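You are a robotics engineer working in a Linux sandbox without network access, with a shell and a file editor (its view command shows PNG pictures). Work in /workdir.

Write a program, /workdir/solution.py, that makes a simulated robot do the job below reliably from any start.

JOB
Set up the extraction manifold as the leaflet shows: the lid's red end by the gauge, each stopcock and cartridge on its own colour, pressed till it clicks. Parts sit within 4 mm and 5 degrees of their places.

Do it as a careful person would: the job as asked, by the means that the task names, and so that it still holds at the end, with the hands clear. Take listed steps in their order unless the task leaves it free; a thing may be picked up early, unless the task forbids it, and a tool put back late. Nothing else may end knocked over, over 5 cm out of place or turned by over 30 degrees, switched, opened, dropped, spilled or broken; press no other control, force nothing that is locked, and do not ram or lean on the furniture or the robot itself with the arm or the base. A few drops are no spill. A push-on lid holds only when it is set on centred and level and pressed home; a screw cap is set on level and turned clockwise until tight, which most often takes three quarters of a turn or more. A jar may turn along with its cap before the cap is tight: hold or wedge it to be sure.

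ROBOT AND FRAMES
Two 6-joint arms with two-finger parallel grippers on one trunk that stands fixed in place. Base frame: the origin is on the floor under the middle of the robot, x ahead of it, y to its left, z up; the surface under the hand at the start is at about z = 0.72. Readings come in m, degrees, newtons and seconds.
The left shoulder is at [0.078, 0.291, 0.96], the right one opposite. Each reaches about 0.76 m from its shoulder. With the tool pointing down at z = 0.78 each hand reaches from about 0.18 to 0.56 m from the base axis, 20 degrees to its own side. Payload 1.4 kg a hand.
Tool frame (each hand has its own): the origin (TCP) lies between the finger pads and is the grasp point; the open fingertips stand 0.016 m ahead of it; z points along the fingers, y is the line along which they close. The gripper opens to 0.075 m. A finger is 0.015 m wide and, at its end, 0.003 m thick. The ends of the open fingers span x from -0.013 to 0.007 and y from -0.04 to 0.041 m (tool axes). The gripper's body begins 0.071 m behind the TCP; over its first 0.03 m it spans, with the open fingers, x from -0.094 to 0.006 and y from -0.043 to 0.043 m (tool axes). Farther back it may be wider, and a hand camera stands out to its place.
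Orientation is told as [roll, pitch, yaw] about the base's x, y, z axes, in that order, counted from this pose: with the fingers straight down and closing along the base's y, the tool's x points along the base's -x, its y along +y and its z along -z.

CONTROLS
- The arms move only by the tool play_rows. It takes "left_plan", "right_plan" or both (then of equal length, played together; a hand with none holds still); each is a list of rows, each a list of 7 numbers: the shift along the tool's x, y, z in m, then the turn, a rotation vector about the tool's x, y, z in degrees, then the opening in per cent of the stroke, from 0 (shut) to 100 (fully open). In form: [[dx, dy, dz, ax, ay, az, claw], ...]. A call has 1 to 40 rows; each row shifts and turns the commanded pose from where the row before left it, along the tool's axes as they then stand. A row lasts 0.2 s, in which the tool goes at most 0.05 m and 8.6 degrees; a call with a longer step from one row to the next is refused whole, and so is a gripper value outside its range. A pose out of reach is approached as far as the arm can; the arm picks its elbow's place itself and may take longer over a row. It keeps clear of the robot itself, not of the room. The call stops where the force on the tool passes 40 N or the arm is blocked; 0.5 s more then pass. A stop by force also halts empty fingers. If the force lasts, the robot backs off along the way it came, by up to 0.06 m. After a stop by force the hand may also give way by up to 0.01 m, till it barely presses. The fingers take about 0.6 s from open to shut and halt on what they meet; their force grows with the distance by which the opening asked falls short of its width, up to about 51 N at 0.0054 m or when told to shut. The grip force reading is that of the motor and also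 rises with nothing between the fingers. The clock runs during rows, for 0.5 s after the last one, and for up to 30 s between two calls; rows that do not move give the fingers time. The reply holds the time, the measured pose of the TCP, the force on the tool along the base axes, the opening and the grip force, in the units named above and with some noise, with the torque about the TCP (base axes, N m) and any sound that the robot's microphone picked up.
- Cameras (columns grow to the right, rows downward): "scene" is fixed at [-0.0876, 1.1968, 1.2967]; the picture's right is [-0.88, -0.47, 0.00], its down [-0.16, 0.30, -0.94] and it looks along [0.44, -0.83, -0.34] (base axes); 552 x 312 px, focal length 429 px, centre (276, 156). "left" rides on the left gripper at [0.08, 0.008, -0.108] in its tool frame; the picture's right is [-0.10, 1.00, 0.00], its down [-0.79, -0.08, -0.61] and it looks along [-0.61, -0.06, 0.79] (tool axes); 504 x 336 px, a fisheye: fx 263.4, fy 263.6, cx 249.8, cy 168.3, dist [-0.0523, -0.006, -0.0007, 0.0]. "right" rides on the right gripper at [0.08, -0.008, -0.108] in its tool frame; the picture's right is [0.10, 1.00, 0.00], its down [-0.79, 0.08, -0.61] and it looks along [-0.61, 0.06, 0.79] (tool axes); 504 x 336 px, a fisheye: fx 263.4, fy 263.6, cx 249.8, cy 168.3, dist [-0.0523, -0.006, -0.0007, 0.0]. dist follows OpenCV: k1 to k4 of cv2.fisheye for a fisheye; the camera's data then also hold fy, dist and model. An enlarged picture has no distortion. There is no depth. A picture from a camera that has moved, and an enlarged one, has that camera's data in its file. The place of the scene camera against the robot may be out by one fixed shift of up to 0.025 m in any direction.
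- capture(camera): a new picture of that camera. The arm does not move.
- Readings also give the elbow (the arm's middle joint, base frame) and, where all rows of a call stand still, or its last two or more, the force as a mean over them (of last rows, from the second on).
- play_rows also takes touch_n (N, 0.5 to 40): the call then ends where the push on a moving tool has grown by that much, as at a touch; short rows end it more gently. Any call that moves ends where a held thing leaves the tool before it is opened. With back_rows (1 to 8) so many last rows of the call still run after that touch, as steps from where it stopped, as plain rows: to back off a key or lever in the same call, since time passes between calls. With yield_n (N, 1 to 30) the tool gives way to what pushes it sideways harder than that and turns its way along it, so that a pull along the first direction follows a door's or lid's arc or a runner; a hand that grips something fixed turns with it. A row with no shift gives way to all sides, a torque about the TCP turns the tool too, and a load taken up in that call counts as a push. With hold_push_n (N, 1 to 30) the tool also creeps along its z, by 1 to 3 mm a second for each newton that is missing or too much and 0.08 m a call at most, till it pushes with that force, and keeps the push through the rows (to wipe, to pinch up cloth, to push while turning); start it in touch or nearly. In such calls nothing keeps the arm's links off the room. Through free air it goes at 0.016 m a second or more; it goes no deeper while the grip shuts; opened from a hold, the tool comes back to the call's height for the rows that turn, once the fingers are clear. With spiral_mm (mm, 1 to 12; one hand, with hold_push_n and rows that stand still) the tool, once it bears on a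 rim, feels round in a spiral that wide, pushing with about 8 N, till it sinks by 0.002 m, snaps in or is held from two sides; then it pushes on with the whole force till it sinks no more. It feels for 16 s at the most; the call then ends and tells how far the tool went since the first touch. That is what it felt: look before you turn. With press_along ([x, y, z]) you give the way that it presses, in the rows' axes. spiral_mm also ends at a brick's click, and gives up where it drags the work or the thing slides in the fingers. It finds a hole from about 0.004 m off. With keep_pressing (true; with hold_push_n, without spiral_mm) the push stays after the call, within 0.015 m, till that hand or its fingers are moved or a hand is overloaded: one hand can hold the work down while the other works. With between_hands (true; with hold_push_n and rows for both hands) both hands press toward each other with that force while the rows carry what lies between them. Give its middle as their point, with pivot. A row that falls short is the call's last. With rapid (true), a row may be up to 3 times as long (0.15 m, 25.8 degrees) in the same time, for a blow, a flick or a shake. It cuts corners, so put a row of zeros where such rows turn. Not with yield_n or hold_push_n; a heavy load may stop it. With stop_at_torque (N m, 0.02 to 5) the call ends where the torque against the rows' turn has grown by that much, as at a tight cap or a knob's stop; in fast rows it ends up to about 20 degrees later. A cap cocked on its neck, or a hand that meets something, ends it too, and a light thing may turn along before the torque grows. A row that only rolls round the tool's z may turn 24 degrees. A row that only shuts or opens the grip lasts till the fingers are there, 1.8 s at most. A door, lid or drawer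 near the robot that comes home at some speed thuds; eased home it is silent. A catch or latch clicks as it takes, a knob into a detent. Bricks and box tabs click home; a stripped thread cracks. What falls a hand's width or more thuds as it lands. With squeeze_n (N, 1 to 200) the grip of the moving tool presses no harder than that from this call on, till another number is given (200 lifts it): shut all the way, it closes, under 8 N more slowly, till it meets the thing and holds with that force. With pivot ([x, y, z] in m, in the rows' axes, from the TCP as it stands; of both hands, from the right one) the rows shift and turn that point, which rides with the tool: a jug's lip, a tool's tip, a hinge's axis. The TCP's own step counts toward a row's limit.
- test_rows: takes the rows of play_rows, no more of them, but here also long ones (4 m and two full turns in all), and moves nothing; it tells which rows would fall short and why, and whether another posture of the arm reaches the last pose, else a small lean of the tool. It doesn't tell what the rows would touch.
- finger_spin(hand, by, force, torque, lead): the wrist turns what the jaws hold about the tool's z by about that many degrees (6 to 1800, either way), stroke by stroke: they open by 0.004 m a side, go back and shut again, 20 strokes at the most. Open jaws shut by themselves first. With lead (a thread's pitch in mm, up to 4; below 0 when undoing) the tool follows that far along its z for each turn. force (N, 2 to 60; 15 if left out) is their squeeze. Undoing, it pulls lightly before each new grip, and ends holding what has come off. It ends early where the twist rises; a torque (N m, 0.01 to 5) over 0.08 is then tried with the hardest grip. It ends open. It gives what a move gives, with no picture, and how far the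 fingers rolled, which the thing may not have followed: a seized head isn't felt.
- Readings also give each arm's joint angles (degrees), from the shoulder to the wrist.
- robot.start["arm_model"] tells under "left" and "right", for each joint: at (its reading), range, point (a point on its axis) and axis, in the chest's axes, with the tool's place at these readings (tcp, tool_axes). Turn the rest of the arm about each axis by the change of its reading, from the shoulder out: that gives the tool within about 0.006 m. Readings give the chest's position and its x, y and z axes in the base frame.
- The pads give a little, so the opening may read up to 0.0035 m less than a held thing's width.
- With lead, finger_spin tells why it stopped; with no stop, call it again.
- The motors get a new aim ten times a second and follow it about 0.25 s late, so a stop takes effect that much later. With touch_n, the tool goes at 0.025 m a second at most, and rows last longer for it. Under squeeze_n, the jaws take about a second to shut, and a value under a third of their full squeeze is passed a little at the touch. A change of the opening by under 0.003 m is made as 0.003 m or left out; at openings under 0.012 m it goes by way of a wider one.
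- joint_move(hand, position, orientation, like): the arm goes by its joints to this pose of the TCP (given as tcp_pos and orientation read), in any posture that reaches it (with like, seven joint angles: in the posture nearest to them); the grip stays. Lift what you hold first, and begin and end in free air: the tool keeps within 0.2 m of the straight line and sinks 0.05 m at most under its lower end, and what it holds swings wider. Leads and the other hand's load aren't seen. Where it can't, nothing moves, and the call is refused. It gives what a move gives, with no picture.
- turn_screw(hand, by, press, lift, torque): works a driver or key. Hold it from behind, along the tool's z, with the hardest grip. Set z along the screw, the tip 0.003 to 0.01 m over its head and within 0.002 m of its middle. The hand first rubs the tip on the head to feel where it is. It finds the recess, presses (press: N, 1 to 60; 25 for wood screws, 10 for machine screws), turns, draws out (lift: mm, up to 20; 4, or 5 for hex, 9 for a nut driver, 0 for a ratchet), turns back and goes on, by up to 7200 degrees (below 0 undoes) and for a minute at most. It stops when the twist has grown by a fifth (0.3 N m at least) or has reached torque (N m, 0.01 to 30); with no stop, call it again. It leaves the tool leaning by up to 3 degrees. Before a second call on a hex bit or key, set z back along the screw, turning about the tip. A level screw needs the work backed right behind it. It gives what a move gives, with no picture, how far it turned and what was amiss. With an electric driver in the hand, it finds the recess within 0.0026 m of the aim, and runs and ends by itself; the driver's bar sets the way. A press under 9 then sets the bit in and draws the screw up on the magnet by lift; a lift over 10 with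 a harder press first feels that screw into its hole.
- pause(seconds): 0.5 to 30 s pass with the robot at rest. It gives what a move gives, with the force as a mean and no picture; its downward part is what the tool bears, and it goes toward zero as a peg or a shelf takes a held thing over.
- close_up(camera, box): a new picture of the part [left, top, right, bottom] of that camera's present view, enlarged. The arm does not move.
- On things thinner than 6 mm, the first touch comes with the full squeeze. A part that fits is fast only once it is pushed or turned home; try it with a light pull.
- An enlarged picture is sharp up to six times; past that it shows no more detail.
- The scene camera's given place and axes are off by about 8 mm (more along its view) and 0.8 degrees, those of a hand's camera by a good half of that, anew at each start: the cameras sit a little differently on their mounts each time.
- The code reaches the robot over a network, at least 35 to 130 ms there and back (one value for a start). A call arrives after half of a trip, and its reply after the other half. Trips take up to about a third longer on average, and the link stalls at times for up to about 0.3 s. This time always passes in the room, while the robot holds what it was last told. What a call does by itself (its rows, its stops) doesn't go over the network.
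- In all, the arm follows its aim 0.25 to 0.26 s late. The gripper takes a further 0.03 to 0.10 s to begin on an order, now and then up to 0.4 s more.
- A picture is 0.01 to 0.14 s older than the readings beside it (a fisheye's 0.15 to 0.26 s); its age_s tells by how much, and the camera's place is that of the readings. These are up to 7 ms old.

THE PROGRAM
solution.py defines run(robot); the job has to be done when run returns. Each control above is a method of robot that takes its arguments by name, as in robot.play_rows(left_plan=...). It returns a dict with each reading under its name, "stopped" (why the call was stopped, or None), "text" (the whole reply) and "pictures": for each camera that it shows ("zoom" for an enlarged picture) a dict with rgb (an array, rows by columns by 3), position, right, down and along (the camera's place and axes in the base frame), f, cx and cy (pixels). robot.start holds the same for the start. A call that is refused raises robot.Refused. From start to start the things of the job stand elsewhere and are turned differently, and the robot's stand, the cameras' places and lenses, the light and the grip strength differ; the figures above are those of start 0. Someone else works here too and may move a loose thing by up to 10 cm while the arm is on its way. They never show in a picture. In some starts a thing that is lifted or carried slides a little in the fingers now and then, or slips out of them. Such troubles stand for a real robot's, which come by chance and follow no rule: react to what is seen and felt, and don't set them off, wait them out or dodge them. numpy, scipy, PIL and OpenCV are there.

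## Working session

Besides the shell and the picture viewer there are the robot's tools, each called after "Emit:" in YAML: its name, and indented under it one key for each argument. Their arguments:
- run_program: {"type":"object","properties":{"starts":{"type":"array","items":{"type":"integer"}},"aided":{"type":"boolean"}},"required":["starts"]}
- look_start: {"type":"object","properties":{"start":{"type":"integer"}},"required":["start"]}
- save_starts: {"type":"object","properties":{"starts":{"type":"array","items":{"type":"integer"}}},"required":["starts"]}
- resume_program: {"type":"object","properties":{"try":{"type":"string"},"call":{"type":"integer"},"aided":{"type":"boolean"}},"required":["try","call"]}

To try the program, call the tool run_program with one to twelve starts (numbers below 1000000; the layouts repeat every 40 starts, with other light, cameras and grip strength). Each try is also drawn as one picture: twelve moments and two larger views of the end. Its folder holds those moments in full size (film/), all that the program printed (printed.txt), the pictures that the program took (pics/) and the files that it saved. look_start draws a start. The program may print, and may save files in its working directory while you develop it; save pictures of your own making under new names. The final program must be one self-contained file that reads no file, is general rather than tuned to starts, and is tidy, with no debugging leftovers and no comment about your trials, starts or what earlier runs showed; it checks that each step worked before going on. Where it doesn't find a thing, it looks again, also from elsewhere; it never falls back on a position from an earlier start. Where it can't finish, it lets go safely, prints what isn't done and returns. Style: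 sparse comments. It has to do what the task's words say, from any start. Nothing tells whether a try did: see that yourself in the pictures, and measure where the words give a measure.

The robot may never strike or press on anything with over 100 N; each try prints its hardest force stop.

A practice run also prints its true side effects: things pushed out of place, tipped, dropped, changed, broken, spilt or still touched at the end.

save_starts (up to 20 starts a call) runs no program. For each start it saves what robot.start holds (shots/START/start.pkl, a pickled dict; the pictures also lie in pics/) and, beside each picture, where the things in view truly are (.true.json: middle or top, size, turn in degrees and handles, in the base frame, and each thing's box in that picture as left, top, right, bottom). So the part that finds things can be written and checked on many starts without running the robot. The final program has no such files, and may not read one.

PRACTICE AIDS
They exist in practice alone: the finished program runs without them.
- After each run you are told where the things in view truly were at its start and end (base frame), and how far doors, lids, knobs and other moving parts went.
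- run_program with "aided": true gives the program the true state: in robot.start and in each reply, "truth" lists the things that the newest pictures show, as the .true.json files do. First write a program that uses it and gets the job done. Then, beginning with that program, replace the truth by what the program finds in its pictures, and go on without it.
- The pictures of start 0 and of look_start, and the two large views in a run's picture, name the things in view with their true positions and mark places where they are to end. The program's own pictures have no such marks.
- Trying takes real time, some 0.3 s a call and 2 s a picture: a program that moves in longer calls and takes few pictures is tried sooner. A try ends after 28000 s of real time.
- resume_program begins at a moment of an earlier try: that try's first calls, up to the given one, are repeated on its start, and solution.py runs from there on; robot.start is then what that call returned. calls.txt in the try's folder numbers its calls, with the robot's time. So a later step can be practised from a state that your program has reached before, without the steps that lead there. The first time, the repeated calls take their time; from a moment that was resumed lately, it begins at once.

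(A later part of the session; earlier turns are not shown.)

```bash
cd /workdir && cat src/62_grips.py src/64_routes.py src/70_bench.py
```

```text
# ---------------------------------------------------------------- choosing grips

TURNS = 48
TILTS = (-120, -105, -90, -75, -60, -50, -42, -30, -15, 0, 15, 30, 45, 55, 62, 70, 80, 90, 105, 120, 132)
PADS = np.array([-0.002, 0, 0.01])
TIP_CORNERS = np.array([[0.0055, 0, 0.016], [-0.009, 0, 0.016]])
# Where a part may be pinched: the stretch of its axis, its width there, heights, depth of the axis in the fingers, cost.
LUER = (1, 9), 4.7, (-2, 1), 4.2, 2
PINCHES = {
    "vial": [((0, 92), 16, (72, 82), 7, 0), ((0, 92), 16, (15, 45), 7, 1)],
    "stopcock": [((9, 41), 13, (31, 36, 38.5, 42.5), 6, 0), ((9, 41), 13, (38.5,), 3.4, 2.5), LUER],
    "cartridge": [((12, 71), 15, (20, 28, 37, 45, 53), 7.8, 0), ((12, 71), 15, (28, 50), 4.2, 2.5), LUER],
}
RING = np.array([heading(a) for a in np.arange(0, 360, 10) * DEG])
KNOBS = {
    "vial": np.zeros((0, 3)),
    "stopcock": np.r_[list(product((-1.7, 1.7), (-12, -9), np.linspace(13, 27, 5))), 6.4 * RING + 9 * EZ] / 1000,
    "cartridge": np.r_[10.5 * RING + 72 * EZ, 7.4 * RING + 12 * EZ, 4 * RING + 9 * EZ] / 1000,
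}
SPINS = pose(turn(2, np.arange(TURNS) * 2 * math.pi / TURNS))


@dataclass
class Grips:
    """Tool poses in a thing's frame; those of a round part are each tried at all turns about its axis."""
    pose: np.ndarray
    width: np.ndarray
    cost: np.ndarray
    becomes: np.ndarray
    spins: np.ndarray


def tilt_of(grasp):
    return math.atan2(-grasp[2, 0], -grasp[2, 2])


def contact(kind, grasp, span):
    """How much of this stretch of the axis lies between the pads."""
    axis = np.arange(*span, 0.5)[:, None] * EZ / 1000
    return under_finger(apply(inv(grasp), axis), -0.001).sum() * 0.0005


def fouls(kind, grasps, width):
    """Whether the pads would meet a handle or a flange first."""
    back = inv(grasps)
    knobs = KNOBS[kind] @ np.swapaxes(back[..., :3, :3], -1, -2) + back[..., None, :3, 3]
    return (under_finger(knobs, 0.0015) & (abs(knobs[..., 1]) > width[..., None] / 2 + 0.0002)).any(-1)


@cache
def grips_for(kind):
    if kind not in PINCHES:
        return bar_grips(kind)
    found = []
    for (span, width, heights, depth, base), tilt in product(PINCHES[kind], np.array(TILTS) * DEG):
        along = np.array([math.sin(tilt), 0, math.cos(tilt)])
        across = cross(along, EY) * (1 if tilt >= 0 else -1)
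        pad = along * (along @ (-0.002, 0, 0.011)) + across * ((TIP_CORNERS @ across).max() - depth / 1000)
        R = turn(1, -tilt) @ DOWN
        for height in heights if abs(tilt) > 48 * DEG or not base else ():
            grasp = pose(R, height / 1000 * EZ - R @ pad)
            length = contact(kind, grasp, span)
            if length >= min(0.0062, width / 1000 - 0.001) and not fouls(kind, SPINS @ grasp, np.array(width / 1000)).all():
                cost = base + max(0.011 - length, 0) * 120 + min(max(tilt - 45 * DEG, -0.7 * tilt, 0), 0.8) * 0.8
                found.append((grasp, width / 1000, cost, len(found)))
    if kind == "stopcock":
        # End to end, which serves to lay it down elsewhere.
        for side, x in product((1, -1), (0.001, -0.002, -0.0045)):
            R = turn(0, side * math.pi / 2)
            found.append((pose(R, 0.0205 * EZ - R @ (x, 0, 0.0115)), 0.041, 1 + 200 * abs(x + 0.002), len(found)))
    return Grips(*map(np.array, zip(*found)), SPINS)


def bar_grips(kind):
    """Pinches across the carrier's top deck or the lid's bar; one that leans becomes square as the fingers shut."""
    width, depth = {"carrier": (0.032, 0.012), "lid": (0.028, 0.0145)}[kind]
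    found = []
    for x, tilt, side, k in product(np.arange(-1, 2) * 0.02, np.r_[-30:51:10, 55] * DEG, (0, math.pi), range(-3, 4)):
        lean = 6 * k * DEG
        R = turn(0, lean) @ turn(2, side) @ turn(1, -tilt) @ DOWN
        tip = TIP_CORNERS.mean(0) - 0.005 * EZ
        lowest = ((TIP_CORNERS - tip) @ R[2]).min()
        if kind == "lid":
            lowest -= abs(math.sin(lean)) * (width / 2 + 0.005)
        place = (x, 0, EXTENT[kind][2] - depth - lowest) - R @ tip
        found.append((pose(R, place), width, (x / 0.025) ** 2 + abs(tilt) + (lean / (12 * DEG)) ** 2, len(found) - k))
    return Grips(*map(np.array, zip(*found)), SPINS[:1])


@dataclass(eq=False)
class Station:
    """A place where a thing can rest: in what (None for the bench), where in it, and how deep."""
    host: Thing
    local: np.ndarray
    depth: float = 0.0
    cost: float = 0.0
    free_turn: bool = True
    clicks: bool = False
    drop: float = 0.0

    @property
    def pose(self):
        return self.host.pose @ self.local if self.host else self.local

    @property
    def seat(self):
        return shifted(self.pose, -self.drop * EZ)

    @property
    def mouth(self):
        return apply(self.pose, self.depth * EZ)

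    @property
    def lift(self):
        return self.depth + 0.018

    @property
    def upright(self):
        return self.pose[2, 2] > 0.7

    def holds(self, thing):
        miss, lean = thing.at() - self.seat[:3, 3], norm(cross(thing.axis, self.pose[:3, 2]))
        return (thing.host is self.host and thing.fast >= self.clicks and norm(miss[:2]) < 0.012 and miss[2] < 0.0055
                and lean < (1.4 if thing.kind in SIGNS else 8) * DEG)


def opening(kind, width, upright):
    """The least gap with which the fingers come and go."""
    return np.maximum(width, 0.021 * (upright and kind == "cartridge")) + (0.005 if kind in PINCHES else 0.008)


def visit_costs(arm, kind, grips, station, space, per_metre=0.0):
    """The cost of each grip, at each turn, on a thing at this station; infinite where it can't be had."""
    T = station.pose @ grips.spins @ grips.pose[:, None]
    gap = np.broadcast_to(opening(kind, grips.width, station.upright)[:, None], T.shape[:2])
    tips = T[..., 2, 3] + (T[..., 2, :3] @ TIP_CORNERS.T).min(-1) - abs(T[..., 2, 1]) * (gap / 2 + 0.002)
    which = np.flatnonzero((tips > TABLE + 0.0003) & (T[..., 2, 2] < 0.1))
    T, gap = T.reshape(-1, 4, 4)[which], gap.ravel()[which]
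    q, slack = reachable(arm, T)
    above, spare = reachable(arm, shifted(T, station.lift * EZ))
    slack = np.minimum(slack, spare)
    costs = np.full(tips.size, np.inf)
    keep = (slack > 0) & (abs(above - q).max(-1, initial=0) < 1)
    if keep.any():
        centres, radii = arm_spheres(arm, q[keep], gap[keep])
        clear = np.minimum(space.clearance(centres, radii, 0.008), space.clearance(centres + 0.02 * EZ, radii, 0.008))
        cost = np.maximum(1 - slack[keep] / (8 * DEG), 0) ** 2 + 1.5 * np.exp(-np.maximum(clear, -0.01) / 0.002)
        cost += 0.15 * q[keep, 5] ** 2 + per_metre * span(q[keep], arm.q)
        costs[which[keep]] = np.where((clear > -0.004) & (headroom(centres, radii) > 0), cost, np.inf)
    return costs.reshape(tips.shape)
# ------------------------------------------------- routes from a thing's place to its goal

RELAY = 3.0
CHANCE = np.random.default_rng(1)


@dataclass
class Leg:
    """One pick and one put."""
    cost: float
    arm: Arm
    grasp: np.ndarray
    hold: np.ndarray
    width: float
    station: Station


def squared(place):
    """A round part's pose without its turn about its axis, and that turn in steps."""
    R = frame_along(place[:3, 2], EX if place[2, 2] > 0.7 else EZ)
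    return pose(R, place[:3, 3]), round(yaw_of(R.T @ place[:3, :3]) / (2 * math.pi) * TURNS)


def route(thing, goals, relays, arms, space, whim=0.0):
    """The first leg of the cheapest way to a goal; relays() gives places to set the thing down between.

    Whim adds that much chance to the costs, so that a grip that failed is not tried for ever."""
    kind, grips = thing.kind, grips_for(thing.kind)
    turns = len(grips.spins)
    here, roll = squared(thing.pose) if turns > 1 else (thing.pose, 0)
    own = grips.cost[:, None] + np.zeros(turns)
    if turns > 1:
        own += np.where(fouls(kind, grips.spins @ grips.pose[:, None], grips.width[:, None]), np.inf, 0)
    picks = [own + np.roll(visit_costs(arm, kind, grips, Station(None, here, thing.depth), space, 0.3), -roll, 1) for arm in arms]
    picks += whim * CHANCE.random(np.shape(picks))
    if not np.isfinite(picks).any():
        return None

    def table(station):
        return np.array([visit_costs(arm, kind, grips, station, space) for arm in arms])

    tables = [table(goal)[:, grips.becomes] for goal in goals]
    puts = [goal.cost + (t.min(-1, keepdims=True) + 0 * own.clip(0, 1) if goal.free_turn else t) for goal, t in zip(goals, tables)]
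    stations = list(goals)
    if np.min(np.array(puts) + picks) > np.min(picks) + RELAY + 1:
        stops = [(s, t) for s in relays() for t in [table(s)] if np.isfinite(t).any()]
        stations += [s for s, _ in stops]
        shift = (np.arange(turns) + np.arange(turns)[:, None]) % turns
        for _ in range(2):
            onward = own + np.min(puts, 0)
            puts = puts[:len(goals)]
            for station, t in stops:
                rolled = t[..., shift]
                value = (rolled + onward[:, :, None]).min((0, 1, 3))
                puts.append(RELAY + station.cost + (rolled + value[:, None]).min(2)[:, grips.becomes])
    total = np.array(puts) + picks
    s, a, g, f = np.unravel_index(total.argmin(), total.shape)
    if np.isfinite(total.min()):
        return Leg(total.min(), arms[a], *(grips.spins[f] @ grips.pose[[g, grips.becomes[g]]]), grips.width[g], stations[s])
    return None


def free_spots(thing, space, count):
    """Places on the bench, well apart, where the thing could lie clear of everything."""
    spheres = load_spheres(thing, np.eye(4))
    grid = product(np.arange(0.29, 0.66, 0.025), np.arange(-0.35, 0.4, 0.025), np.arange(0, 360, 30) * DEG)
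    if thing.kind in LYING:
        places = np.array([squared(laid(thing.kind, 0, *spot, 0, TABLE).pose)[0] for spot in grid])
    else:
        places = np.array([flat(x, y, TABLE, yaw) for x, y, yaw in grid])
    centres = spheres[:, :3] @ places[:, :3, :3].transpose(0, 2, 1) + places[:, None, :3, 3]
    room = np.minimum(space.clearance(centres, spheres[:, 3], 0.035), centres[..., 0].min(1) - 0.245)
    middles = centres.mean(1)
    worth = np.where(room > 0.012, 6 * room - norm(middles[:, :2] - (0.35, 0)), -np.inf)
    spots = []
    for _ in range(count):
        k = worth.argmax()
        if np.isfinite(worth[k]):
            spots.append(Station(None, places[k], 0, 30 * (0.035 - room[k])))
            alike = (places[:, :3, :3] * places[k, :3, :3]).sum((1, 2)) > 2.9
            worth[alike & (norm(middles - middles[k]) < 0.07)] = -np.inf
    return spots
# ---------------------------------------------------------------- what the robot knows of the bench

SURVEY = np.array([
    (57, 48, 48, 80, 122, 31), (50, 20, 100, 45, 115, -10), (57, -10, 141, 19, 134, -69), (45, 25, 96, 60, 130, -107),
    (23, 18, 92, 54, 99, -104), (5, 0, 100, 72, 88, -15), (-29, -25, 145, 39, 60, 106), (-28, 6, 116, 37, 61, 108),
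    (-41, 19, 99, 55, 55, 70), (-50, 0, 105, 68, 70, 0)]) * DEG
PARKED = np.array([-50, -22, 112, 75, 90, 0]) * DEG
PARTS = ("stopcock", "cartridge")


class Bench:
    def __init__(self, robot):
        self.robot = robot
        self.arms = [Arm(robot, side) for side in SIDES]
        self.arms[0].other, self.arms[1].other = self.arms[::-1]
        self.things, self.posts = [], []

    def the(self, kind, colour=UNKNOWN):
        return next((t for t in self.things if t.kind == kind and t.colour == colour), None)

    def others(self, *these):
        return [t for t in self.things if t not in these and not t.lost]

    def space(self, *without, arm=None):
        """All that is in the way but these things; given an arm, the other arm too."""
        other = arm_solids(arm.other, arm.other.q) if arm else []
        return Space([BODY] + [t.hull for t in self.others(*without)] + self.posts + other)

    def stack(self, thing):
        """The thing and all that rests on it."""
        return [thing] + [u for t in self.things if t.host is thing for u in self.stack(t)]

    def relocate(self, thing, place):
        change = place @ inv(thing.pose)
        for t in self.stack(thing):
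            t.pose = change @ t.pose

    # -- pictures

    def view(self, picture, arm):
        other = arm.other
        centres, radii = arm_spheres(other, other.q[None], other.gap)
        return View(picture, arm, (centres[0], radii + 0.001))

    def picture(self, arm):
        return self.view(self.robot.capture(camera=arm.side)["pictures"][arm.side], arm)

    def zoom(self, arm, points, margin):
        """An enlarged picture of these points and a margin round them."""
        local = apply(inv(arm.tool @ arm.mount), points)
        pixels = arm.lens.project(local)
        low, high = pixels.min(0), pixels.max(0)
        size = max((high - low).max() + 2 * margin * arm.lens.f[0] / norm(local).mean(), 84)
        if size > 260:
            return self.picture(arm)
        corner = np.clip((low + high - size) / 2, 0, arm.lens.size - size - 1)
        box = [int(v) for v in (*corner, *(corner + size))]
        return self.view(self.robot.close_up(camera=arm.side, box=box)["pictures"]["zoom"], arm)

    # -- the first look round

    def survey(self):
        views = [View(self.robot.start["pictures"][arm.side], arm) for arm in self.arms]
        for arm in self.arms:
            arm.anchor()
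        for goals in zip(SURVEY, SURVEY[::-1]):
            before = [arm.motor for arm in self.arms]
            play({arm: arm.rows(arm.aims_for(arm.joint_path(q, arm.q, 1) + [q] * 2)) for arm, q in zip(self.arms, goals)})
            for arm, motor in zip(self.arms, before):
                arm.learn(motor)
                views.append(self.picture(arm))
        self.interpret(views)

    def interpret(self, views):
        marks = calibrate(self.arms, views)
        for arm in self.arms:
            arm.cast = bench_cast([v for v in views if v.arm is arm])
        overhead = Overhead(views, BENCH)
        for kind in SIGNS:
            found = find_big(kind, overhead, self.things)
            if found and found.quality > 0.3:
                self.things.append(found.thing)
        for colour in range(6):
            fits = find_lying(PARTS, colour, overhead, self.things)
            for kind in PARTS:
                if self.the(kind + " rack"):
                    fits += find_standing(kind, colour, overhead, self.the(kind + " rack"), self.things)
                found = best([f for f in fits if f.thing.kind == kind and f.thing.centre[0] < 0.7])
                if found and found.quality > 0.35:
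                    self.things.append(found.thing)
        self.level(views, marks)
        rack = self.the("vial rack")
        self.things += [Thing("vial", rack.pose @ flat(x, 0, SEAT["vial"], 0), UNKNOWN, rack, SUNK["vial"]) for x in row(0.04) if rack]
        known = self.space()
        foreign = (known.clearance(marks[:, None], np.zeros(1), 0.03) > 0.025) & (marks[:, 2] > TABLE + 0.012)
        self.posts = posts_under(marks[foreign & (marks[:, 0] > 0.24) & (marks[:, 0] < 0.95) & (abs(marks[:, 1]) < 0.9) & (marks[:, 2] < 1.05)])

    def level(self, views, marks):
        """Turns the robot's frame so that what rests on the bench rests at its height."""
        feet = [t.at() for t in self.things if t.kind in SIGNS]
        for part in (t for t in self.things if t.axis[2] < 0.5):
            loose = spread_matrix((0.005, 0.01, 0.01), (0.3, 0.01, 0.6), frame_along(part.axis, EZ))
            part.pose = fit([part], loose, best_views(part, views, 8), self.others(part), 0.003).thing.pose
            feet += [part.at(LYING[part.kind][0]) - LYING[part.kind][1] * EZ] * 2
        middle = np.array([0.45, 0, TABLE])
        feet = np.array(feet).reshape(-1, 3) - middle
        X = np.c_[feet[:, :2], np.ones(len(feet))]
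        by_x, by_y, height = np.linalg.solve(X.T @ X + np.diag([0.01, 0.01, 0.1]), X.T @ feet[:, 2])
        change = shifted(turned(np.eye(4), (-by_y, by_x, 0), middle), -height * EZ)
        marks[:] = apply(change, marks)
        for arm in self.arms:
            arm.base = change @ arm.base
        for thing in self.things:
            thing.pose = rested(replace(thing, pose=change @ thing.pose))


def rested(thing):
    """The nearest pose in which the thing rests on the bench or stands in its rack."""
    if thing.kind in LYING and thing.axis[2] < 0.7:
        x, y, _ = thing.at(LYING[thing.kind][0])
        roll = yaw_of(frame_along(thing.axis, EZ).T @ thing.pose[:3, :3])
        return laid(thing.kind, thing.colour, x, y, math.atan2(thing.axis[1], thing.axis[0]), roll, TABLE).pose
    return flat(*thing.centre[:2], TABLE + SEAT.get(thing.kind, 0), yaw_of(thing.pose))
```

```bash
cd /workdir && cat src/72_eyes.py
```

```text
# ---------------------------------------------------------------- moving the arms, and looking again

GOOD = {"tank": 0.25, "carrier": 0.45, "lid": 0.45, "vial": 0.35, "stopcock": 0.4, "cartridge": 0.4,
        "vial rack": 0.3, "stopcock rack": 0.3, "cartridge rack": 0.3}
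LOOKOUTS = np.array([(x, y, TABLE) for x in (0.35, 0.57) for y in (-0.46, -0.22, 0.02, 0.26, 0.5)])
RETREATS = PARKED + np.outer((75, 50, 25, 0), (DEG, 0, 0, 0, 0, 0))


class Missing(Failed):
    def __init__(self, thing):
        super().__init__(f"the {thing} is not where it was")
        thing.lost = True


def resting(thing):
    """How well the pose of a thing at rest is known, as seen from a hand."""
    spin = 0.3 if thing.kind == "stopcock" else 0.01
    if thing.kind not in LYING:
        return spread_matrix((0.004, 0.004, 0.003), (0.007, 0.007, 0.02))
    if thing.upright:
        return spread_matrix((0.004, 0.004, 0.003), (0.025, 0.025, spin))
    return spread_matrix((0.003, 0.006, 0.006), (0.2, 0.015, spin), frame_along(thing.axis, EZ))


def in_hand(arm):
    """A held thing lies midway between the pads, and may have slid or swung along them."""
    prior = spread_matrix((0.003, 0.0006, 0.003), (0.02, 0.08, 0.02), arm.tool[:3, :3])
    if arm.held.kind == "stopcock":
        spin = np.outer(*[np.r_[0, 0, 0, arm.held.axis]] * 2)
        prior = (np.eye(6) - spin) @ prior @ (np.eye(6) - spin) + spin / 0.2 ** 2
    lever = np.eye(6)
    lever[:3, 3:] = -skew(apply(arm.tool, PADS) - arm.held.centre)
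    return lever.T @ prior @ lever


def trusted(found):
    return found.quality > GOOD[found.thing.kind]


class Eyes(Bench):
    def go(self, arm, goal, gap=None):
        path = [arm.q]
        for q in clear_path(arm, goal, self.space(arm.held, arm=arm), max(arm.gap, gap or 0), load_of(arm)):
            if span(path[-1], q) > 0:
                path += arm.joint_path(q, path[-1], 0.8 if arm.weight else 1.1) + [q]
        note("travel", arm.side, len(path), goal / DEG)
        aims, before = arm.aims_for(path[1:] + [goal]), arm.motor
        rows = arm.rows(aims[:len(aims) // 2])
        if gap and not arm.held:
            arm.set_gap(gap)
        if play({arm: rows + arm.rows(aims[len(aims) // 2:])}):
            raise Failed("the arm was stopped on its way")
        arm.learn(before)
        note("arrived", (arm.q - goal) / DEG)

    def travel(self, arm, goal, gap=None):
        """Takes the arm through free air to these joint angles; the other arm makes way."""
        other = arm.other
        sweep = arm_spheres(arm, np.linspace(arm.q, goal, 12), max(arm.gap, gap or 0), load_of(arm))
        clear = (q for q in [other.q, *RETREATS] if Space(arm_solids(other, q)).clearance(*sweep, 0.04).min() > 0.028)
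        aside = next(clear, PARKED)
        if span(other.q, aside) > 0.03:
            self.go(other, aside)
        self.go(arm, goal, gap)

    def withdraw(self, arm):
        """Lifts the hand straight up till it is clear of everything."""
        heights = np.arange(0, 0.15, 0.01)
        q, slack = reachable(arm, shifted(arm.tool, heights[:, None] * EZ))
        spheres = arm_spheres(arm, q, arm.gap, load_of(arm))
        tight = (self.space(arm.held).clearance(*spheres) < 0.008) | (headroom(*spheres) < 0.04)
        if tight[0]:
            arm.rise(heights[tight & (slack > -3 * DEG)].max(initial=0) + 0.01)

    def watch(self, arms, point, worth):
        """Takes one of these hands to the worthiest place from which its camera sees the point."""
        choices = []
        for arm in arms:
            other, camera = arm.other, arm.tool @ arm.mount
            q, eyes = vantages(arm, point)
            if unit(apply(inv(camera), point)) @ (0, -0.3, 0.95) > 0.95:
                q, eyes = np.r_[q, [arm.q]], np.r_[eyes, [camera[:3, 3]]]
            score = worth(eyes - point) - 0.3 * span(q, arm.q) + 0.15 * (span(q, arm.q) == 0)
            centres, radii = arm_spheres(other, other.q[None], other.gap)
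            score -= self.space(other.held).solids.cast(point, unit(eyes - point))[0] < norm(eyes - point)
            order = np.argsort(-score)
            order = order[in_sight(eyes[order], point, centres[0], radii + 0.003)][:300]
            if len(order):
                spheres = arm_spheres(arm, q[order], arm.gap if arm.held else STROKE, load_of(arm))
                room = self.space(arm.held, arm=arm).clearance(*spheres, 0.04)
                choices += [(score[k], arm, q[k]) for k in order[(room > 0.03) & (headroom(*spheres) > 0.12)][:1]]
        if not choices:
            return None
        score, arm, q = max(choices, key=lambda choice: choice[0])
        note("watch", arm.side, score)
        if span(q, arm.q) > 0:
            self.travel(arm, q, STROKE)
        return arm

    # -- measuring

    def forget_corrections(self):
        for arm in self.arms:
            arm.correct(-arm.bias)

    def adopt(self, thing, place, arms):
        """Takes over a measured pose. A small shift is put down to the arms; returns their correction."""
        shift = replace(thing, pose=place).centre - thing.centre
        excess = shift * (1, 1, 0) * max(1 - 0.004 / (norm(shift[:2]) + 1e-9), 0)
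        self.relocate(thing, shifted(place, -shift))
        self.relocate(thing.root, shifted(thing.root.pose, excess))
        for arm in arms:
            arm.correct(excess - shift)
        return pose(None, excess - shift)

    def spot(self, arm, thing, earlier=()):
        """Checks a resting thing's pose from where the hand is."""
        views = [*earlier, self.zoom(arm, thing.corners, 0.015)]
        found = pinpoint([thing], resting(thing), views, self.others(thing))
        note_fit("spot", [thing], [found], self.others(thing))
        if not trusted(found):
            raise Missing(thing)
        return views[-1].moved(self.adopt(thing, found.thing.pose, [arm]))

    def check_hold(self, arm):
        thing = arm.held
        found = pinpoint([thing], in_hand(arm), [self.zoom(arm, thing.corners, 0.01)], self.others(thing))
        note_fit("hold", [thing], [found], self.others(thing))
        if trusted(found):
            arm.hold(thing, found.thing.pose)

    def sight(self, arm, helper, thing, station):
        """Measures a thing and its station's host in the same pictures, and returns the thing's pose if it was seen."""
        host, points = station.host, np.r_[thing.corners, [station.mouth]]
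        groups = [[thing], [host.host, host] if host.kind == "stopcock" else [host]]
        host, others = groups[1][0], self.others(*groups[0], *groups[1])
        priors = [in_hand(arm) if arm.held else resting(thing), resting(host)]
        views = [self.zoom(a, points, 0.015) for a in (helper, arm) if a]
        taken = views[0].pose

        def place(k, seen_in):
            found = pinpoint(groups[k], priors[k], seen_in, others + groups[1 - k])
            return [t.moved(found.thing.pose @ inv(groups[k][0].pose)) for t in groups[k]] if trusted(found) else groups[k]

        # The glass shows least; otherwise the host ties the two cameras together.
        anchor = int(host.kind != "tank")
        groups[anchor] = place(anchor, views[-1:])
        if helper:
            seen = locate(groups[anchor], spread_matrix(0.004, 0.01), views[:1], others + groups[1 - anchor])
            views[0] = views[0].moved(inv(seen.change))
        groups[1 - anchor] = place(1 - anchor, views)
        fits = fit_all(groups, priors + [LOOSE, FIXED][-len(views):], views, others, 0.002)
        note_fit("sight", [thing, host], fits, others, groups[1][1:])
        if fits[1].quality < 0.7 * GOOD[host.kind] and anchor:
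            raise Missing(host)
        if trusted(fits[0]) and arm.held:
            arm.hold(thing, fits[0].thing.pose)
        if helper:
            helper.correct(apply(fits[0].views[0].pose @ inv(taken), station.mouth) - station.mouth)
        correction = self.adopt(host, fits[1].thing.pose, [a for a in (helper, arm) if a]) if trusted(fits[1]) else np.eye(4)
        return correction @ fits[0].thing.pose if trusted(fits[0]) else None

    # -- searching

    def search(self, thing, holes=()):
        """Looks for a lost thing: where it last was, then all over the bench."""
        last = thing.centre * (1, 1, 0) + TABLE * EZ
        arms = [arm for arm in self.arms if not arm.weight]
        for point in [last, *sorted(LOOKOUTS, key=lambda p: norm(p - last))]:
            views = []
            for angle in np.array([0, 120, 240]) * DEG:
                aside = heading(angle + math.atan2(point[1], point[0]))
                arm = self.watch(arms, point + 0.05 * aside + 0.05 * EZ, lambda way: -6 * norm(way - 0.1 * aside - 0.26 * EZ))
                if arm:
                    views.append(self.picture(arm))
            found = views and self.recognise(thing, holes, views, point)
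            note_search(thing, found, views, self.others(thing))
            if found and found.quality > GOOD[thing.kind] + 0.05:
                moved = thing.root if thing.kind in SIGNS and thing.depth and thing.host and found.thing.host else thing
                self.relocate(moved, found.thing.pose @ inv(thing.pose) @ moved.pose)
                thing.host, thing.depth, thing.lost = found.thing.host, found.thing.depth, False
                return
        raise Failed(f"the {thing} is nowhere to be seen")

    def recognise(self, thing, holes, views, point):
        def overhead(floor=TABLE):
            half = 0.25 if thing.kind in SIGNS or thing.host else 0.18
            return Overhead(views, (point[:2] - half, point[:2] + half), floor)

        def big(one, floor=TABLE):
            found = find_big(one.kind, overhead(floor), [t for t in self.others(*self.stack(one.root)) if t.kind in SIGNS])
            if found and one.kind not in ("lid", "tank") and found.thing.pose[:3, 0] @ one.pose[:3, 0] < 0:
                found.thing.pose = found.thing.pose @ flat(0, 0, 0, math.pi)
            if found and floor > TABLE:
                found.thing.host, found.thing.depth = one.host, one.depth
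            return found

        others, fits = self.others(*self.stack(thing)), []
        if thing.kind in SIGNS:
            fits += [big(thing, floor) for floor in [TABLE] + [thing.at()[2]] * bool(thing.host)]
        else:
            rack = thing.host and "rack" in thing.host.kind and big(thing.host)
            if rack and trusted(rack):
                self.relocate(thing.host, rack.thing.pose)
            lid = self.the("lid")
            for floor in [TABLE] + [lid.at(0.015)[2]] * bool(lid and norm((lid.centre - point)[:2]) < 0.2):
                fits += find_lying([thing.kind], thing.colour, overhead(floor), others)
        for hole in (h for h in holes if norm((h.mouth - point)[:2]) < 0.2):
            guess = Thing(thing.kind, hole.seat, thing.colour, hole.host, hole.depth + hole.drop)
            fits.append(pinpoint([guess], resting(guess), views, others))
        return best([f for f in fits if f and all(norm(t.centre - f.thing.centre) > 0.01 for t in others)])
```

```bash
cd /workdir && cat src/75_hands.py src/80_job.py
```

```text
# ---------------------------------------------------------------- picking and putting

WEIGHT = {"carrier": 2.8, "lid": 4.2}
HOVER = 0.014
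# How far off a thing's lower end may be and still go in.
PLAY = {"carrier": 0.003, "vial": 0.0014, "stopcock": 0.001, "cartridge": 0.002}
PECKS = [np.zeros(3)] * 2 + [radius * heading(angle * DEG) for radius, angles in ((1.3, (0, 180, 60, 240, 120, 300)), (2.5, (30, 210, 90, 270)))
                             for angle in angles]


def overtop(thing, tool):
    """How far the thing stands above the fingertips."""
    return max(thing.corners[:, 2].max() - apply(tool, TIP_CORNERS)[:, 2].min(), 0)


class Hands(Eyes):
    def best_gap(self, arm, thing, tool, width):
        """The opening that leaves the fingers most room on both their sides."""
        gaps = opening(thing.kind, width, thing.upright) + np.arange(0, 0.013, 0.002)
        room = self.space(thing).clearance(*arm_spheres(arm, np.tile(arm.ik(tool)[0], (len(gaps), 1)), gaps))
        return gaps[np.minimum(room, (gaps - gaps[0]) / 2 + 0.001).argmax()]

    # -- picking

    def approach(self, thing, plan):
        """Brings a hand over the thing for the grip that plan() gives, and has it look from there."""
        view = None
        for _ in range(4):
            leg = plan()
            arm, goal = leg.arm, thing.pose @ leg.grasp
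            note_leg(leg)
            above, slack = reachable(arm, shifted(goal, (overtop(thing, goal) + np.array([[0.035], [0.025], [0.015], [0.005]])) * EZ))
            hover = above[np.argmax(slack > -2 * DEG)]
            fresh = view and view.arm is arm and span(arm.q, hover) < 0.08
            if not fresh:
                self.forget_corrections()
            self.travel(arm, hover, self.best_gap(arm, thing, goal, leg.width))
            if not fresh:
                view = self.spot(arm, thing)
            change = twist_of(thing.pose @ leg.grasp @ inv(goal), goal[:3, 3])
            if norm(change[:3]) < 0.005 and norm(change[3:]) < 8 * DEG:
                return leg, view
        raise Failed(f"the {thing} keeps moving")

    def pick(self, thing, plan):
        leg, view = self.approach(thing, plan)
        arm, before, goal = leg.arm, thing.pose, thing.pose @ leg.grasp
        arm.glide(shifted(goal, (overtop(thing, goal) + 0.005) * EZ))
        self.spot(arm, thing, [view])
        if thing.kind in LYING:
            leg.grasp = leg.hold = flat(0, 0, 0, -yaw_of(inv(before) @ thing.pose)) @ leg.grasp
        goal = thing.pose @ leg.grasp
        height = apply(goal, PADS)[2]
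        arm.take_aim(shifted(goal, (apply(arm.tool, PADS)[2] - height) * EZ), PADS, 0.0012, 2 * DEG, 3)
        arm.rise(height + 0.003 - apply(arm.tool, PADS)[2], 0.006)
        if not thing.upright:
            height -= apply(goal, TIP_CORNERS)[:, 2].min() - thing.corners[:, 2].min() + 0.001
        arm.take_aim(goal, PADS, 0.0015, 2.5 * DEG, 2)
        arm.dip(PADS, height)
        # The pads square the thing up, but leave it as it lay along them.
        miss = twist_of(inv(arm.tool) @ goal, PADS) * (1, 0, 1, 0, 1, 0)
        arm.width = leg.width
        arm.grip(0, 6)
        note("shut", arm.gap, 1000 * miss[:3], miss[4] / DEG)
        if arm.emptied or arm.gap > leg.width + 0.003:
            raise Failed(f"the fingers did not close on the {thing}")
        lift, thing.host, thing.depth, thing.fast = thing.depth + 0.02, None, 0.0, False
        arm.hold(thing, arm.tool @ motion(miss, PADS) @ inv(leg.hold))
        arm.weight = WEIGHT.get(thing.kind, 0.0)
        arm.rise(lift + 0.003 * arm.weight)
        self.check_hold(arm)
        return leg

    # -- putting

    def best_seat(self, arm, stations):
        """The station, turned if it may be, that suits the grip best."""
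        thing, space, least, chosen = arm.held, self.space(arm.held), np.inf, None
        for station in sorted(stations, key=lambda s: s.cost):
            if station.cost < least:
                spins = SPINS if thing.kind in LYING and station.free_turn else SPINS[:1]
                grips = Grips(arm.grasp[None], np.array([arm.width]), 0, 0, spins)
                costs = station.cost + visit_costs(arm, thing.kind, grips, station, space, 0.3)[0]
                if costs.min() < least:
                    least, chosen = costs.min(), replace(station, local=station.local @ spins[costs.argmin()])
        if not chosen:
            raise Failed(f"the {thing} can't be set down with this grip")
        note("seat", least, chosen.host, yaw_of(chosen.local) / DEG, chosen.drop)
        return chosen

    def post_helper(self, arm, station):
        """The other hand looks at the opening from the side."""
        aside = unit(arm.tool[:3, 1] * (1, 1, 0))
        return self.watch([arm.other], station.mouth + 0.004 * EZ,
                          lambda way: abs(unit(way * (1, 1, 0)) @ aside) - 1.5 * norm(way) - 1.5 * abs(unit(way)[:, 2] - 0.55))

    def put(self, arm, stations):
        thing, helper = arm.held, None
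        self.forget_corrections()

        def hover():
            return arm.above(arm.tool_for(station, station.depth), arm.tip, HOVER + 0.002 * arm.weight)

        for _ in range(3):
            station = self.best_seat(arm, stations)
            self.travel(arm, hover())
            if station.depth:
                helper = self.post_helper(arm, station)
                self.sight(arm, helper, thing, station)
            if span(arm.q, hover()) < 0.025:
                break
        if station.depth:
            (self.tilt_in if thing.kind == "lid" else self.enter)(arm, helper, station)
        self.lower(arm, station)
        if station.clicks:
            self.click(arm, station)
        self.release(arm, station)
        if station.depth:
            self.check_seat(arm, helper, thing, station)

    def enter(self, arm, helper, station):
        """Dips the held thing's end into its opening; where it lands on the rim, looks and aims anew."""
        thing, play = arm.held, PLAY[arm.held.kind]
        arm.clicked = False
        for count, peck in enumerate(PECKS):
            if count:
                arm.dip(arm.tip, station.mouth[2] + 0.009)
                self.sight(arm, helper, thing, station)
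            goal = shifted(arm.tool_for(station, station.depth), play * peck)
            if arm.take_aim(goal, arm.tip, 0.4 * play, 0.7 * DEG if arm.weight else 1.3 * DEG) > 2.5 * play:
                self.sight(arm, helper, thing, station)
                arm.take_aim(shifted(arm.tool_for(station, station.depth), play * peck), arm.tip, 0.4 * play, 1.3 * DEG)
            arm.dip(arm.tip, station.mouth[2] - 0.0045)
            note("dipped", 1000 * (thing.at() - station.mouth))
            arm.rise(max(station.mouth[2] - 0.011 - thing.at()[2], -0.008))
            miss = thing.at() - station.mouth
            note("PECK", thing.kind, station.host.kind, count, 1000 * miss)
            if miss[2] < -0.004 and norm(miss[:2]) < 0.006:
                return
        raise Failed(f"the {thing} did not go in")

    def tilt_in(self, arm, helper, station):
        """Sets one corner of the lid into the tank, slides it against the walls there and levels it."""
        lid, frame = arm.held, station.pose[:3, :3]
        for count, (x, y) in enumerate(CHANCE.permutation(list(product((1, -1), repeat=2)))):
            def tool(height, offset, tilt):
                place = turned(arm.tool_for(station, station.depth), tilt * frame @ (-5 * y, 2 * x, 0) * DEG, station.mouth)
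                return shifted(place, frame @ (-x * offset, -y * offset, height))

            if count:
                arm.glide(tool(0.02, 0, 0), 0.005, False)
                self.sight(arm, helper, lid, station)
            arm.glide(tool(0.015, 0.004, 1), 0.005)
            arm.take_aim(tool(0, 0.004, 1), arm.tip, 0.0012, 0.6 * DEG, 3)
            arm.dip(arm.tip, station.mouth[2])
            for height, offset, tilt, push in ((0, 0.003, 1, (0, 4 * y, -2)), (0, 0, 1, (4 * x, 3 * y, -2)),
                                               (-0.009, 0, 0, (2 * x, 2 * y, -4)), (-0.009, 0, 0, (0, 0, -7))):
                arm.press(tool(height, offset, tilt), frame @ push, arm.tip, 4)
                miss = twist_of(inv(station.pose) @ lid.pose, np.zeros(3))
                note("tilting", x, y, 1000 * miss[:3], miss[3:] / DEG)
            if miss[2] < 0.0035 and norm(miss[:2]) < 0.012:
                return
        raise Failed("the lid did not go in")

    def lower(self, arm, station):
        """Lowers the held thing till it rests."""
        thing = arm.held
        for peck in PECKS[1:8]:
            lean = cross(peck, EZ) * 1.7 * DEG
            goal = turned(arm.tool_for(station, 0), lean, station.pose[:3, 3] + 0.05 * EZ)
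            if thing.at()[2] - station.pose[2, 3] > 0.004:
                arm.glide(goal, 0.007, False)
            if station.drop or station.clicks:
                return
            arm.press(goal, -(3 + arm.weight) * EZ, arm.tip, 2)
            note("lowered", 1000 * (thing.at() - station.pose[:3, 3]))
            if thing.at()[2] - station.pose[2, 3] < 0.005 or not station.depth:
                return
            arm.rise(0.009)
        raise Failed(f"the {thing} did not go right down")

    def click(self, arm, station):
        thing = arm.held
        for force in 7, 14, 20, 26, 32:
            if not arm.clicked:
                arm.press(arm.tool_for(station, 0), -force * EZ, arm.tip)
                miss = thing.at() - station.pose[:3, 3]
                note("press", force, 1000 * miss)
                if norm(miss[:2]) > 0.008 or miss[2] < -0.012:
                    break
        thing.fast = arm.clicked
        if not thing.fast:
            raise Failed(f"the {thing} did not click")

    def release(self, arm, station):
        thing, arm.weight = arm.held, 0.0
        if not station.drop:
            arm.press(arm.tool_for(station, 0), np.zeros(3), arm.tip, 2)
        gap, arm.held = self.best_gap(arm, thing, arm.tool, arm.width), None
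        thing.pose = shifted(station.seat, (thing.kind in SIGNS) * (thing.at() - station.seat[:3, 3]) * (1, 1, 0))
        thing.host, thing.depth = station.host, station.depth + station.drop
        arm.grip(gap, 4)
        arm.rise(overtop(thing, arm.tool) + 0.012)

    def check_seat(self, arm, helper, thing, station):
        place = self.sight(arm, helper, thing, station)
        if place is None:
            thing.host = None
            raise Missing(thing)
        miss = twist_of(inv(thing.pose) @ place, np.zeros(3))
        note("SEATED", thing, 1000 * miss[:3], miss[3:] / DEG)
        if thing.kind in LYING and (thing.fast or station.holds(replace(thing, pose=place))):
            place = thing.pose @ flat(0, 0, 0, yaw_of(inv(thing.pose) @ place))
        thing.pose = place

    def recover(self):
        """After a mishap, empty hands open and all hands back away."""
        for arm in self.arms:
            if arm.held and arm.emptied:
                arm.held.lost, arm.held, arm.weight = True, None, 0.0
            if not arm.held and not arm.claw:
                arm.grip(max(arm.gap, arm.width) + 0.008, 4)
            self.withdraw(arm)
# ---------------------------------------------------------------- the job

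FLOOR = 0.009


class Stuck(Failed):
    """There is no way to take the thing from where it is to its place."""


class Job(Hands):
    def need(self, kind, colour=UNKNOWN):
        """The thing, looked for again if it isn't known where it is."""
        if not self.the(kind, colour):
            self.things.append(Thing(kind, flat(0.45, 0, TABLE, 0), colour, lost=True))
        thing = self.the(kind, colour)
        if thing.lost:
            self.search(thing, self.stops(thing))
        return thing

    def vacant(self, stations, thing):
        return [s for s in stations if all(norm(t.at() - s.pose[:3, 3]) > 0.012 for t in self.others(thing) if t.kind in LYING)]

    def stops(self, thing):
        """Handy places to set the thing down for a new grip: its rack's holes, or across the tank's rim."""
        rack = self.the(thing.kind + " rack")
        if thing.kind == "lid":
            return [Station(self.the("tank"), flat(x, 0, 0.118, yaw * DEG), 0, 0.5)
                    for x in (-0.05, 0, 0.05) for yaw in range(0, 360, 15) if 25 < yaw % 180 < 155]
        holes = [Station(rack, flat(x, 0, SEAT[thing.kind], 0), SUNK[thing.kind], 1) for x in row(0.04) if rack and not rack.lost]
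        return self.vacant(holes, thing)

    def spots(self, thing):
        return self.stops(thing) + free_spots(thing, self.space(thing), 36)

    def plan(self, thing, goals, whim):
        legs = []
        for relays in self.stops, self.spots:
            if not legs or legs[0].cost > 10 + whim:
                legs += filter(None, [route(thing, goals, lambda: relays(thing), self.arms, self.space(thing), whim)])
        if not legs:
            raise Stuck(f"the {thing} can't be reached")
        return legs[-1]

    def holder(self, thing):
        return next((arm for arm in self.arms if arm.held is thing), None)

    def move(self, thing, goals):
        """Takes the thing to one of the goals, in as many legs as it takes; tells whether it got there."""
        note("==", thing)
        mishaps, troubled = 0, False
        for _ in range(12):
            try:
                if troubled:
                    self.recover()
                troubled = False
                for host in (t for t in self.things if t.lost and t.kind in SIGNS and t is not thing):
                    self.search(host)
                if thing.lost:
                    self.search(thing, goals + self.stops(thing))
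                if any(goal.holds(thing) for goal in goals):
                    note_checkpoint(self, thing)
                    return True
                aims = goals if mishaps % 2 else []
                if not self.holder(thing):
                    leg = self.pick(thing, lambda: self.plan(thing, goals, 0.6 * mishaps))
                    aims = goals if leg.station in goals else [leg.station]
                self.put(self.holder(thing), aims + [replace(s, cost=s.cost + 7) for s in self.spots(thing)])
            except Stuck as trouble:
                note("STUCK", trouble)
                return False
            except (Failed, self.robot.Refused) as trouble:
                note("TROUBLE", trouble, thing.centre)
                mishaps, troubled = mishaps + 1, True
        return False

    # -- the leaflet's steps

    def put_carrier(self):
        tank = self.need("tank")
        goals = [Station(tank, flat(0, 0, FLOOR + drop, yaw), 0.118 - FLOOR - drop, 100 * drop, drop=drop)
                 for drop in (0, 0.01, 0.02, 0.03) for yaw in (0, math.pi)]
        return self.move(self.need("carrier"), goals)

    def put_vial(self, vial):
        holes = [Station(self.the("carrier"), flat(x, 0, 0.004, 0), 0.063) for x in row(0.035)]
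        return self.move(vial, self.vacant(holes, vial)[:2])

    def put_lid(self):
        return self.move(self.need("lid"), [Station(self.the("tank"), flat(0, 0, 0.109, 0), 0.009)])

    def put_stopcock(self, colour):
        port = Station(self.the("lid"), flat(row(0.035)[colour], 0, 0.023, 0), 0.009, free_turn=False, clicks=True)
        return self.move(self.need("stopcock", colour), [port, replace(port, free_turn=True, cost=12)])

    def put_cartridge(self, colour):
        mouth = Station(self.the("stopcock", colour), flat(0, 0, 0.032, 0), 0.009, clicks=True)
        return self.move(self.need("cartridge", colour), [mouth])

    def each(self, step, items):
        """Does the step for all items, coming back to those that couldn't be done yet; returns what is left."""
        left = list(items)
        for _ in range(3):
            count, left = len(left), [item for item in left if not step(item)]
            if len(left) == count:
                break
        return left
```

```bash
cd /workdir && cat src/90_dev.py mock.py t51.py; cat exp/c.py; cat build.py ed.py
```

```text
import pickle, time, traceback, glob, sys
np.set_printoptions(precision=2, suppress=True, linewidth=200)
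DEV = dict(n=0, t=0.0, keys=None, calls=0, aims=None, log=None, last=[], t0=time.time())


def note(*a):
    line = " ".join([f"[{DEV['t']:.0f}]"] + [f"{x:.4g}" if isinstance(x, (float, np.floating)) else str(x) for x in a])
    DEV['last'] = DEV['last'][-1:] + [line]
    print(line, file=DEV['log'] or sys.stdout, flush=True)


def note_aims(arm, aims):
    DEV['aims'] = dict(aim0=arm.aim, motor0=arm.motor, aims=np.array(aims), who=sys._getframe(2).f_code.co_name)


def note_nudge(arm, miss, change):
    note("  nudge", 1000 * miss[:2], miss[3:] / DEG, "by", change / DEG)


def note_leg(leg):
    note("leg", leg.arm.side, leg.cost, "tilt", tilt_of(leg.grasp) / DEG, 1000 * leg.grasp[:3, 3], f"w{leg.width} to", leg.station.host, leg.station.pose[:3, 3])


def note_reply(r, plans):
    DEV['t'] = r['time_s']
    if DEV['t'] > DEV.get('limit', 1e9):
        raise TimeoutError('limit')
    if DEV['keys'] is None:
        DEV['keys'] = {l.split(':')[0] for l in r['text'].splitlines()} | {s + '_mean force' for s in SIDES} | {'stops so far'}
    for l in r['text'].splitlines():
        if l.split(':')[0] not in DEV['keys']:
            note("SAYS", l)
    with open("moves.pkl", "ab") as f:
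        for arm in plans:
            pickle.dump(dict(DEV['aims'] or {}, t=DEV['t'], side=arm.side, aim=arm.aim, motor=arm.motor, way=arm.way, weight=arm.weight, force=r[arm.side + '_ft_force'],
                             lead=arm.lead(arm.motor, arm.way), held=arm.held and arm.held.kind, stopped=r['stopped'], gap=arm.gap), f)
    DEV['aims'] = None


def overlay(view, things, others):
    im = view.rgb.copy()
    for o in outlines_of(things, view, others, 0.002):
        for p, s in zip(o.pixels, o.scores()):
            cv2.circle(im, np.round(p * 8).astype(int), 7, (0, 255, 255) if s > 0.3 else (255, 0, 255), -1, cv2.LINE_AA, 3)
    return im


def plain(t):
    return dict(vars(t), host=None)


def note_fit(label, things, fits, others, extra=(), views=None):
    DEV['n'] += 1
    n, views = DEV['n'], views or fits[0].views
    for thing, found in zip(things, fits):
        new = found.thing
        note(f"fit{n}", label, thing, f"q{found.quality:.2f}", *[f"{s.mean():.2f}/{len(s)}" for s in found.scores if len(s) and len(views) > 1], 1000 * (new.centre - thing.centre),
             rotvec(new.pose[:3, :3] @ thing.pose[:3, :3].T) / DEG)
    data, shown = [], [f.thing for f in fits] + [t.moved(fits[-1].change) for t in extra]
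    for i, v in enumerate(views):
        cv2.imwrite(f"f{n:03d}_{label}{i}.jpg", overlay(v, shown, others)[..., ::-1], [1, 85])
        data.append(dict(png=cv2.imencode(".png", v.rgb, [16, 1])[1], lens=vars(v.lens).copy(), side=v.arm.side, motor=v.motor, way=v.way, gap=v.gap, other_arm=v.other_arm,
                         q=v.q, pose=v.pose, mount=v.arm.mount, cast=v.arm.cast, base=v.arm.base, offset=v.arm.offset))
    with open("fits.pkl", "ab") as f:
        pickle.dump(dict(n=n, t=DEV['t'], label=label, thing=[plain(t) for t in things], found=[plain(t) for t in shown], q=[f.quality for f in fits],
                         views=data, others=[plain(t) for t in others]), f)


def note_search(thing, found, views, others):
    note_fit("search", [thing], [found] if found else [], others, (), views) if views else note("no views")


class Counted:
    def __init__(self, robot):
        self.robot, self.start, self.Refused = robot, robot.start, robot.Refused

    def __getattr__(self, name):
        def call(**k):
            DEV['calls'] += 1
            r = getattr(self.robot, name)(**k)
            DEV['stamp'] = r.get('time_s', DEV.get('stamp'))
            return r
        return call


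def note_checkpoint(job, label):
    r = job.robot.pause(seconds=0.5)
    for a in job.arms:
        a.read(r)
    ref = lambda t: t and job.things.index(t)
    state = dict(things=[dict(vars(t), host=ref(t.host)) for t in job.things], posts=[astuple(p) for p in job.posts], time=r['time_s'], calls=DEV['calls'],
                 arms=[{k: vars(v) if k == 'lens' else ref(v) if k == 'held' else v for k, v in vars(a).items() if k not in ('robot', 'reply', 'other')} for a in job.arms])
    pickle.dump(state, open(f"cp_{r['time_s']:.1f}.pkl", "wb"))
    note("CHECKPOINT", label, "call", DEV['calls'], f"cpu {time.process_time():.0f} wall {time.time() - DEV['t0']:.0f}")


def restore(robot, path=None):
    state = pickle.load(open(path or sorted(glob.glob(f"/workdir/runs/*_start{start_number()}*/cp_{robot.start['time_s']:.1f}.pkl"))[-1], "rb"))
    job = Job.__new__(Job)
    job.robot, job.things, job.posts, job.arms = robot, [Thing(**t) for t in state['things']], [Solids(*p) for p in state['posts']], []
    for t in job.things:
        t.host = None if t.host is None else job.things[t.host]
    for d in state['arms']:
        a = Arm.__new__(Arm)
        a.__dict__.update(d, robot=robot, lens=Lens.__new__(Lens), held=None if d['held'] is None else job.things[d['held']])
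        a.lens.__dict__.update(d['lens'])
        if robot:
            a.read(robot.start)
            a.anchor()
        job.arms.append(a)
    job.arms[0].other, job.arms[1].other = job.arms[::-1]
    DEV['calls'] = state['calls']
    return job


def start_number():
    import re
    return int(re.search(r"start(\d+)", os.getcwd()).group(1))


def dev_run(robot, steps):
    DEV['log'] = open("log.txt", "w")
    robot = Counted(robot)
    try:
        if robot.start['time_s'] > 1:
            job = restore(robot)
        else:
            job = Job(robot)
            job.survey()
            note("things", len(job.things))
            note_checkpoint(job, "survey")
        steps(job)
    except Exception as e:
        traceback.print_exc(file=DEV['log'])
        print("EXC", repr(e), "after", DEV['last'][-1][:100])
    note("cpu", time.process_time())
# kinematic stand-in for the robot: checks logic and planning only
from dev import *
import sol_dev as M
class Robot:
    class Refused(Exception): pass
    def __init__(s,job):
        s.job=job; s.T={a.side:a.aim_pose.copy() for a in job.arms}; s.t=0; s.pics=0; s.calls=0; s.gap={k:.075 for k in SIDES}; s.text=''
        s.q={a.side:a.motor.copy() for a in job.arms}; s.rng=np.random.default_rng(0)
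    def reply(s):
        r={'stopped':None,'text':s.text,'time_s':s.t}; s.text=''
        for k,q in s.q.items():
            r[k+'_joint angles']=np.insert(q,2,0)/DEG; r[k+'_tcp_pos']=fk(k,q)[:3,3]; r[k+'_finger_gap']=s.gap[k]; r[k+'_ft_force']=np.zeros(3)
        return r
    def play_rows(s,left_plan=None,right_plan=None,**k):
        for a,p in zip(s.job.arms,(left_plan,right_plan)):
            if p:
                assert len(p)<=40
                for r in p:
                    assert norm(r[:3])<=.05 and norm(r[3:6])<=8.6
                    s.T[a.side]=s.T[a.side]@pose(rot(np.array(r[3:6])*DEG),r[:3])
                    aim=ik(a.side,s.T[a.side])[0]; q=s.q[a.side]
                    aim=aim-(a.weight*a.jacobian(q,a.tip)[2]/STIFFNESS if a.weight else 0)
                    F=DRAG+DRAG_PER_NM*abs(gravity_torque(a.side,q))
                    s.q[a.side]=np.where(abs(aim-q)>F+.02*DEG,aim-np.sign(aim-q)*(F-s.rng.random(6)*SCATTER[0]),q)
                s.gap[a.side]=p[-1][6]*.00075 or a.width; n=len(p)
        s.t+=.2*n+.6; s.calls+=1; return s.reply()
def job_for(s,quiet=True):
    B=bench(s); J=Job.__new__(Job); J.__dict__.update(B.__dict__)
    for a,q in zip(J.arms,(SURVEY[-1],SURVEY[0])): a.motor=q.copy(); a.aim=q.copy(); a.aim_pose=fk(a.side,q); a.gap=.075; a.adrift=False
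    R=J.robot=Robot(J)
    for a in J.arms: a.robot=R
    class V:
        def __init__(v,arm): v.arm=arm; v.pose=np.eye(4)
        def moved(v,c): return v
    def zoom(arm,*a): R.pics+=1; return V(arm)
    J.zoom=zoom
    M.fit_all=lambda groups,priors,views,*a,**k: [Fit(replace(g[0]),np.eye(4),[np.ones(100)],views) for g in groups]; M.best_roll=lambda t,*a:t
    M.note_fit=M.note_checkpoint=M.note_nudge=lambda *a:None
    M.note_reply=lambda r,p:M.DEV.update(t=r['time_s'])
    def press(arm,goal,push,at,rows=3):
        if push[2]<-13: R.text='snap'
        return PRESS(arm,goal,0*push,at,rows)
    M.Arm.press=press
    if quiet: M.note=lambda *a:None
    return J
PRESS=Arm.press
if __name__=='__main__':
    J=job_for(int(sys.argv[1]),False)
    J.put_carrier(); J.put_vial(J.the('vial')); J.put_lid(); J.put_stopcock(3); J.put_cartridge(3); print(J.robot.pics,J.robot.calls,time.process_time())
from mock import *
for s in map(int,sys.argv[1:]):
    J=job_for(s); out=[]; t0=time.process_time()
    def nt(*a):
        if a[0]=='==': out.append(' |'+''.join(w[0] for w in str(a[1]).split()))
        if a[0]=='leg': out.append(f" {a[1][0]}{a[2]:.0f}t{a[4]:.0f}")
        if a[0]=='seat' and a[1]>5: out.append(f" SEAT{a[1]:.0f}")
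        if a[0] in('TROUBLE','STUCK'): out.append(f" [{a[1]}]")
    M.note=nt
    J.put_carrier(); J.each(J.put_vial,[t for t in J.things if t.kind=='vial'])
    if not J.put_lid():
        l=J.the('lid'); l.host=J.the('tank'); l.pose=l.host.pose@flat(0,0,.109,0)
    a=J.each(J.put_stopcock,range(6)); b=J.each(J.put_cartridge,[c for c in range(6) if c not in a])
    print(s,f"t{J.robot.t:.0f} pics{J.robot.pics} cpu{time.process_time()-t0:.0f}",a,b,''.join(out),flush=True)
def run(robot):
    def steps(job):
        job.put_carrier()
        job.each(job.put_vial, [t for t in job.things if t.kind == "vial"][:2])
        if job.put_lid():
            done = [c for c in (2, 3) if job.put_stopcock(c)]
            [job.put_cartridge(c) for c in done]
    dev_run(robot, steps)
import sys,glob,re
files=sorted(glob.glob('/workdir/src/[0-8]*.py'))
src='\n\n'.join(open(f).read().rstrip('\n')+'\n' for f in files)
if sys.argv[1]=='final':
    src=re.sub(r'(?m)^\s*note(_\w+)?\(.*\)\n','',src)
else:
    src+='\n\n'+open('/workdir/src/90_dev.py').read()+'\n\n'+open(f'/workdir/exp/{sys.argv[1]}.py').read()
compile(src,'solution.py','exec'); open('/workdir/solution.py','w').write(src); print(len(src.splitlines()),'lines')
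def sub(f,a,b,n=1):
    f='/workdir/src/'+f if not f.startswith('/') else f
    import glob; f=glob.glob(f+'*')[0]
    s=open(f).read(); assert a in s,(f,a); open(f,'w').write(s.replace(a,b) if n==0 else s.replace(a,b,n))
def between(f,a,b,new):
    import glob; f=glob.glob(('/workdir/src/'+f if not f.startswith('/') else f)+'*')[0]
    s=open(f).read(); i=s.index(a); j=s.index(b,i+len(a)) if b else len(s); open(f,'w').write(s[:i]+new+s[j:])
```

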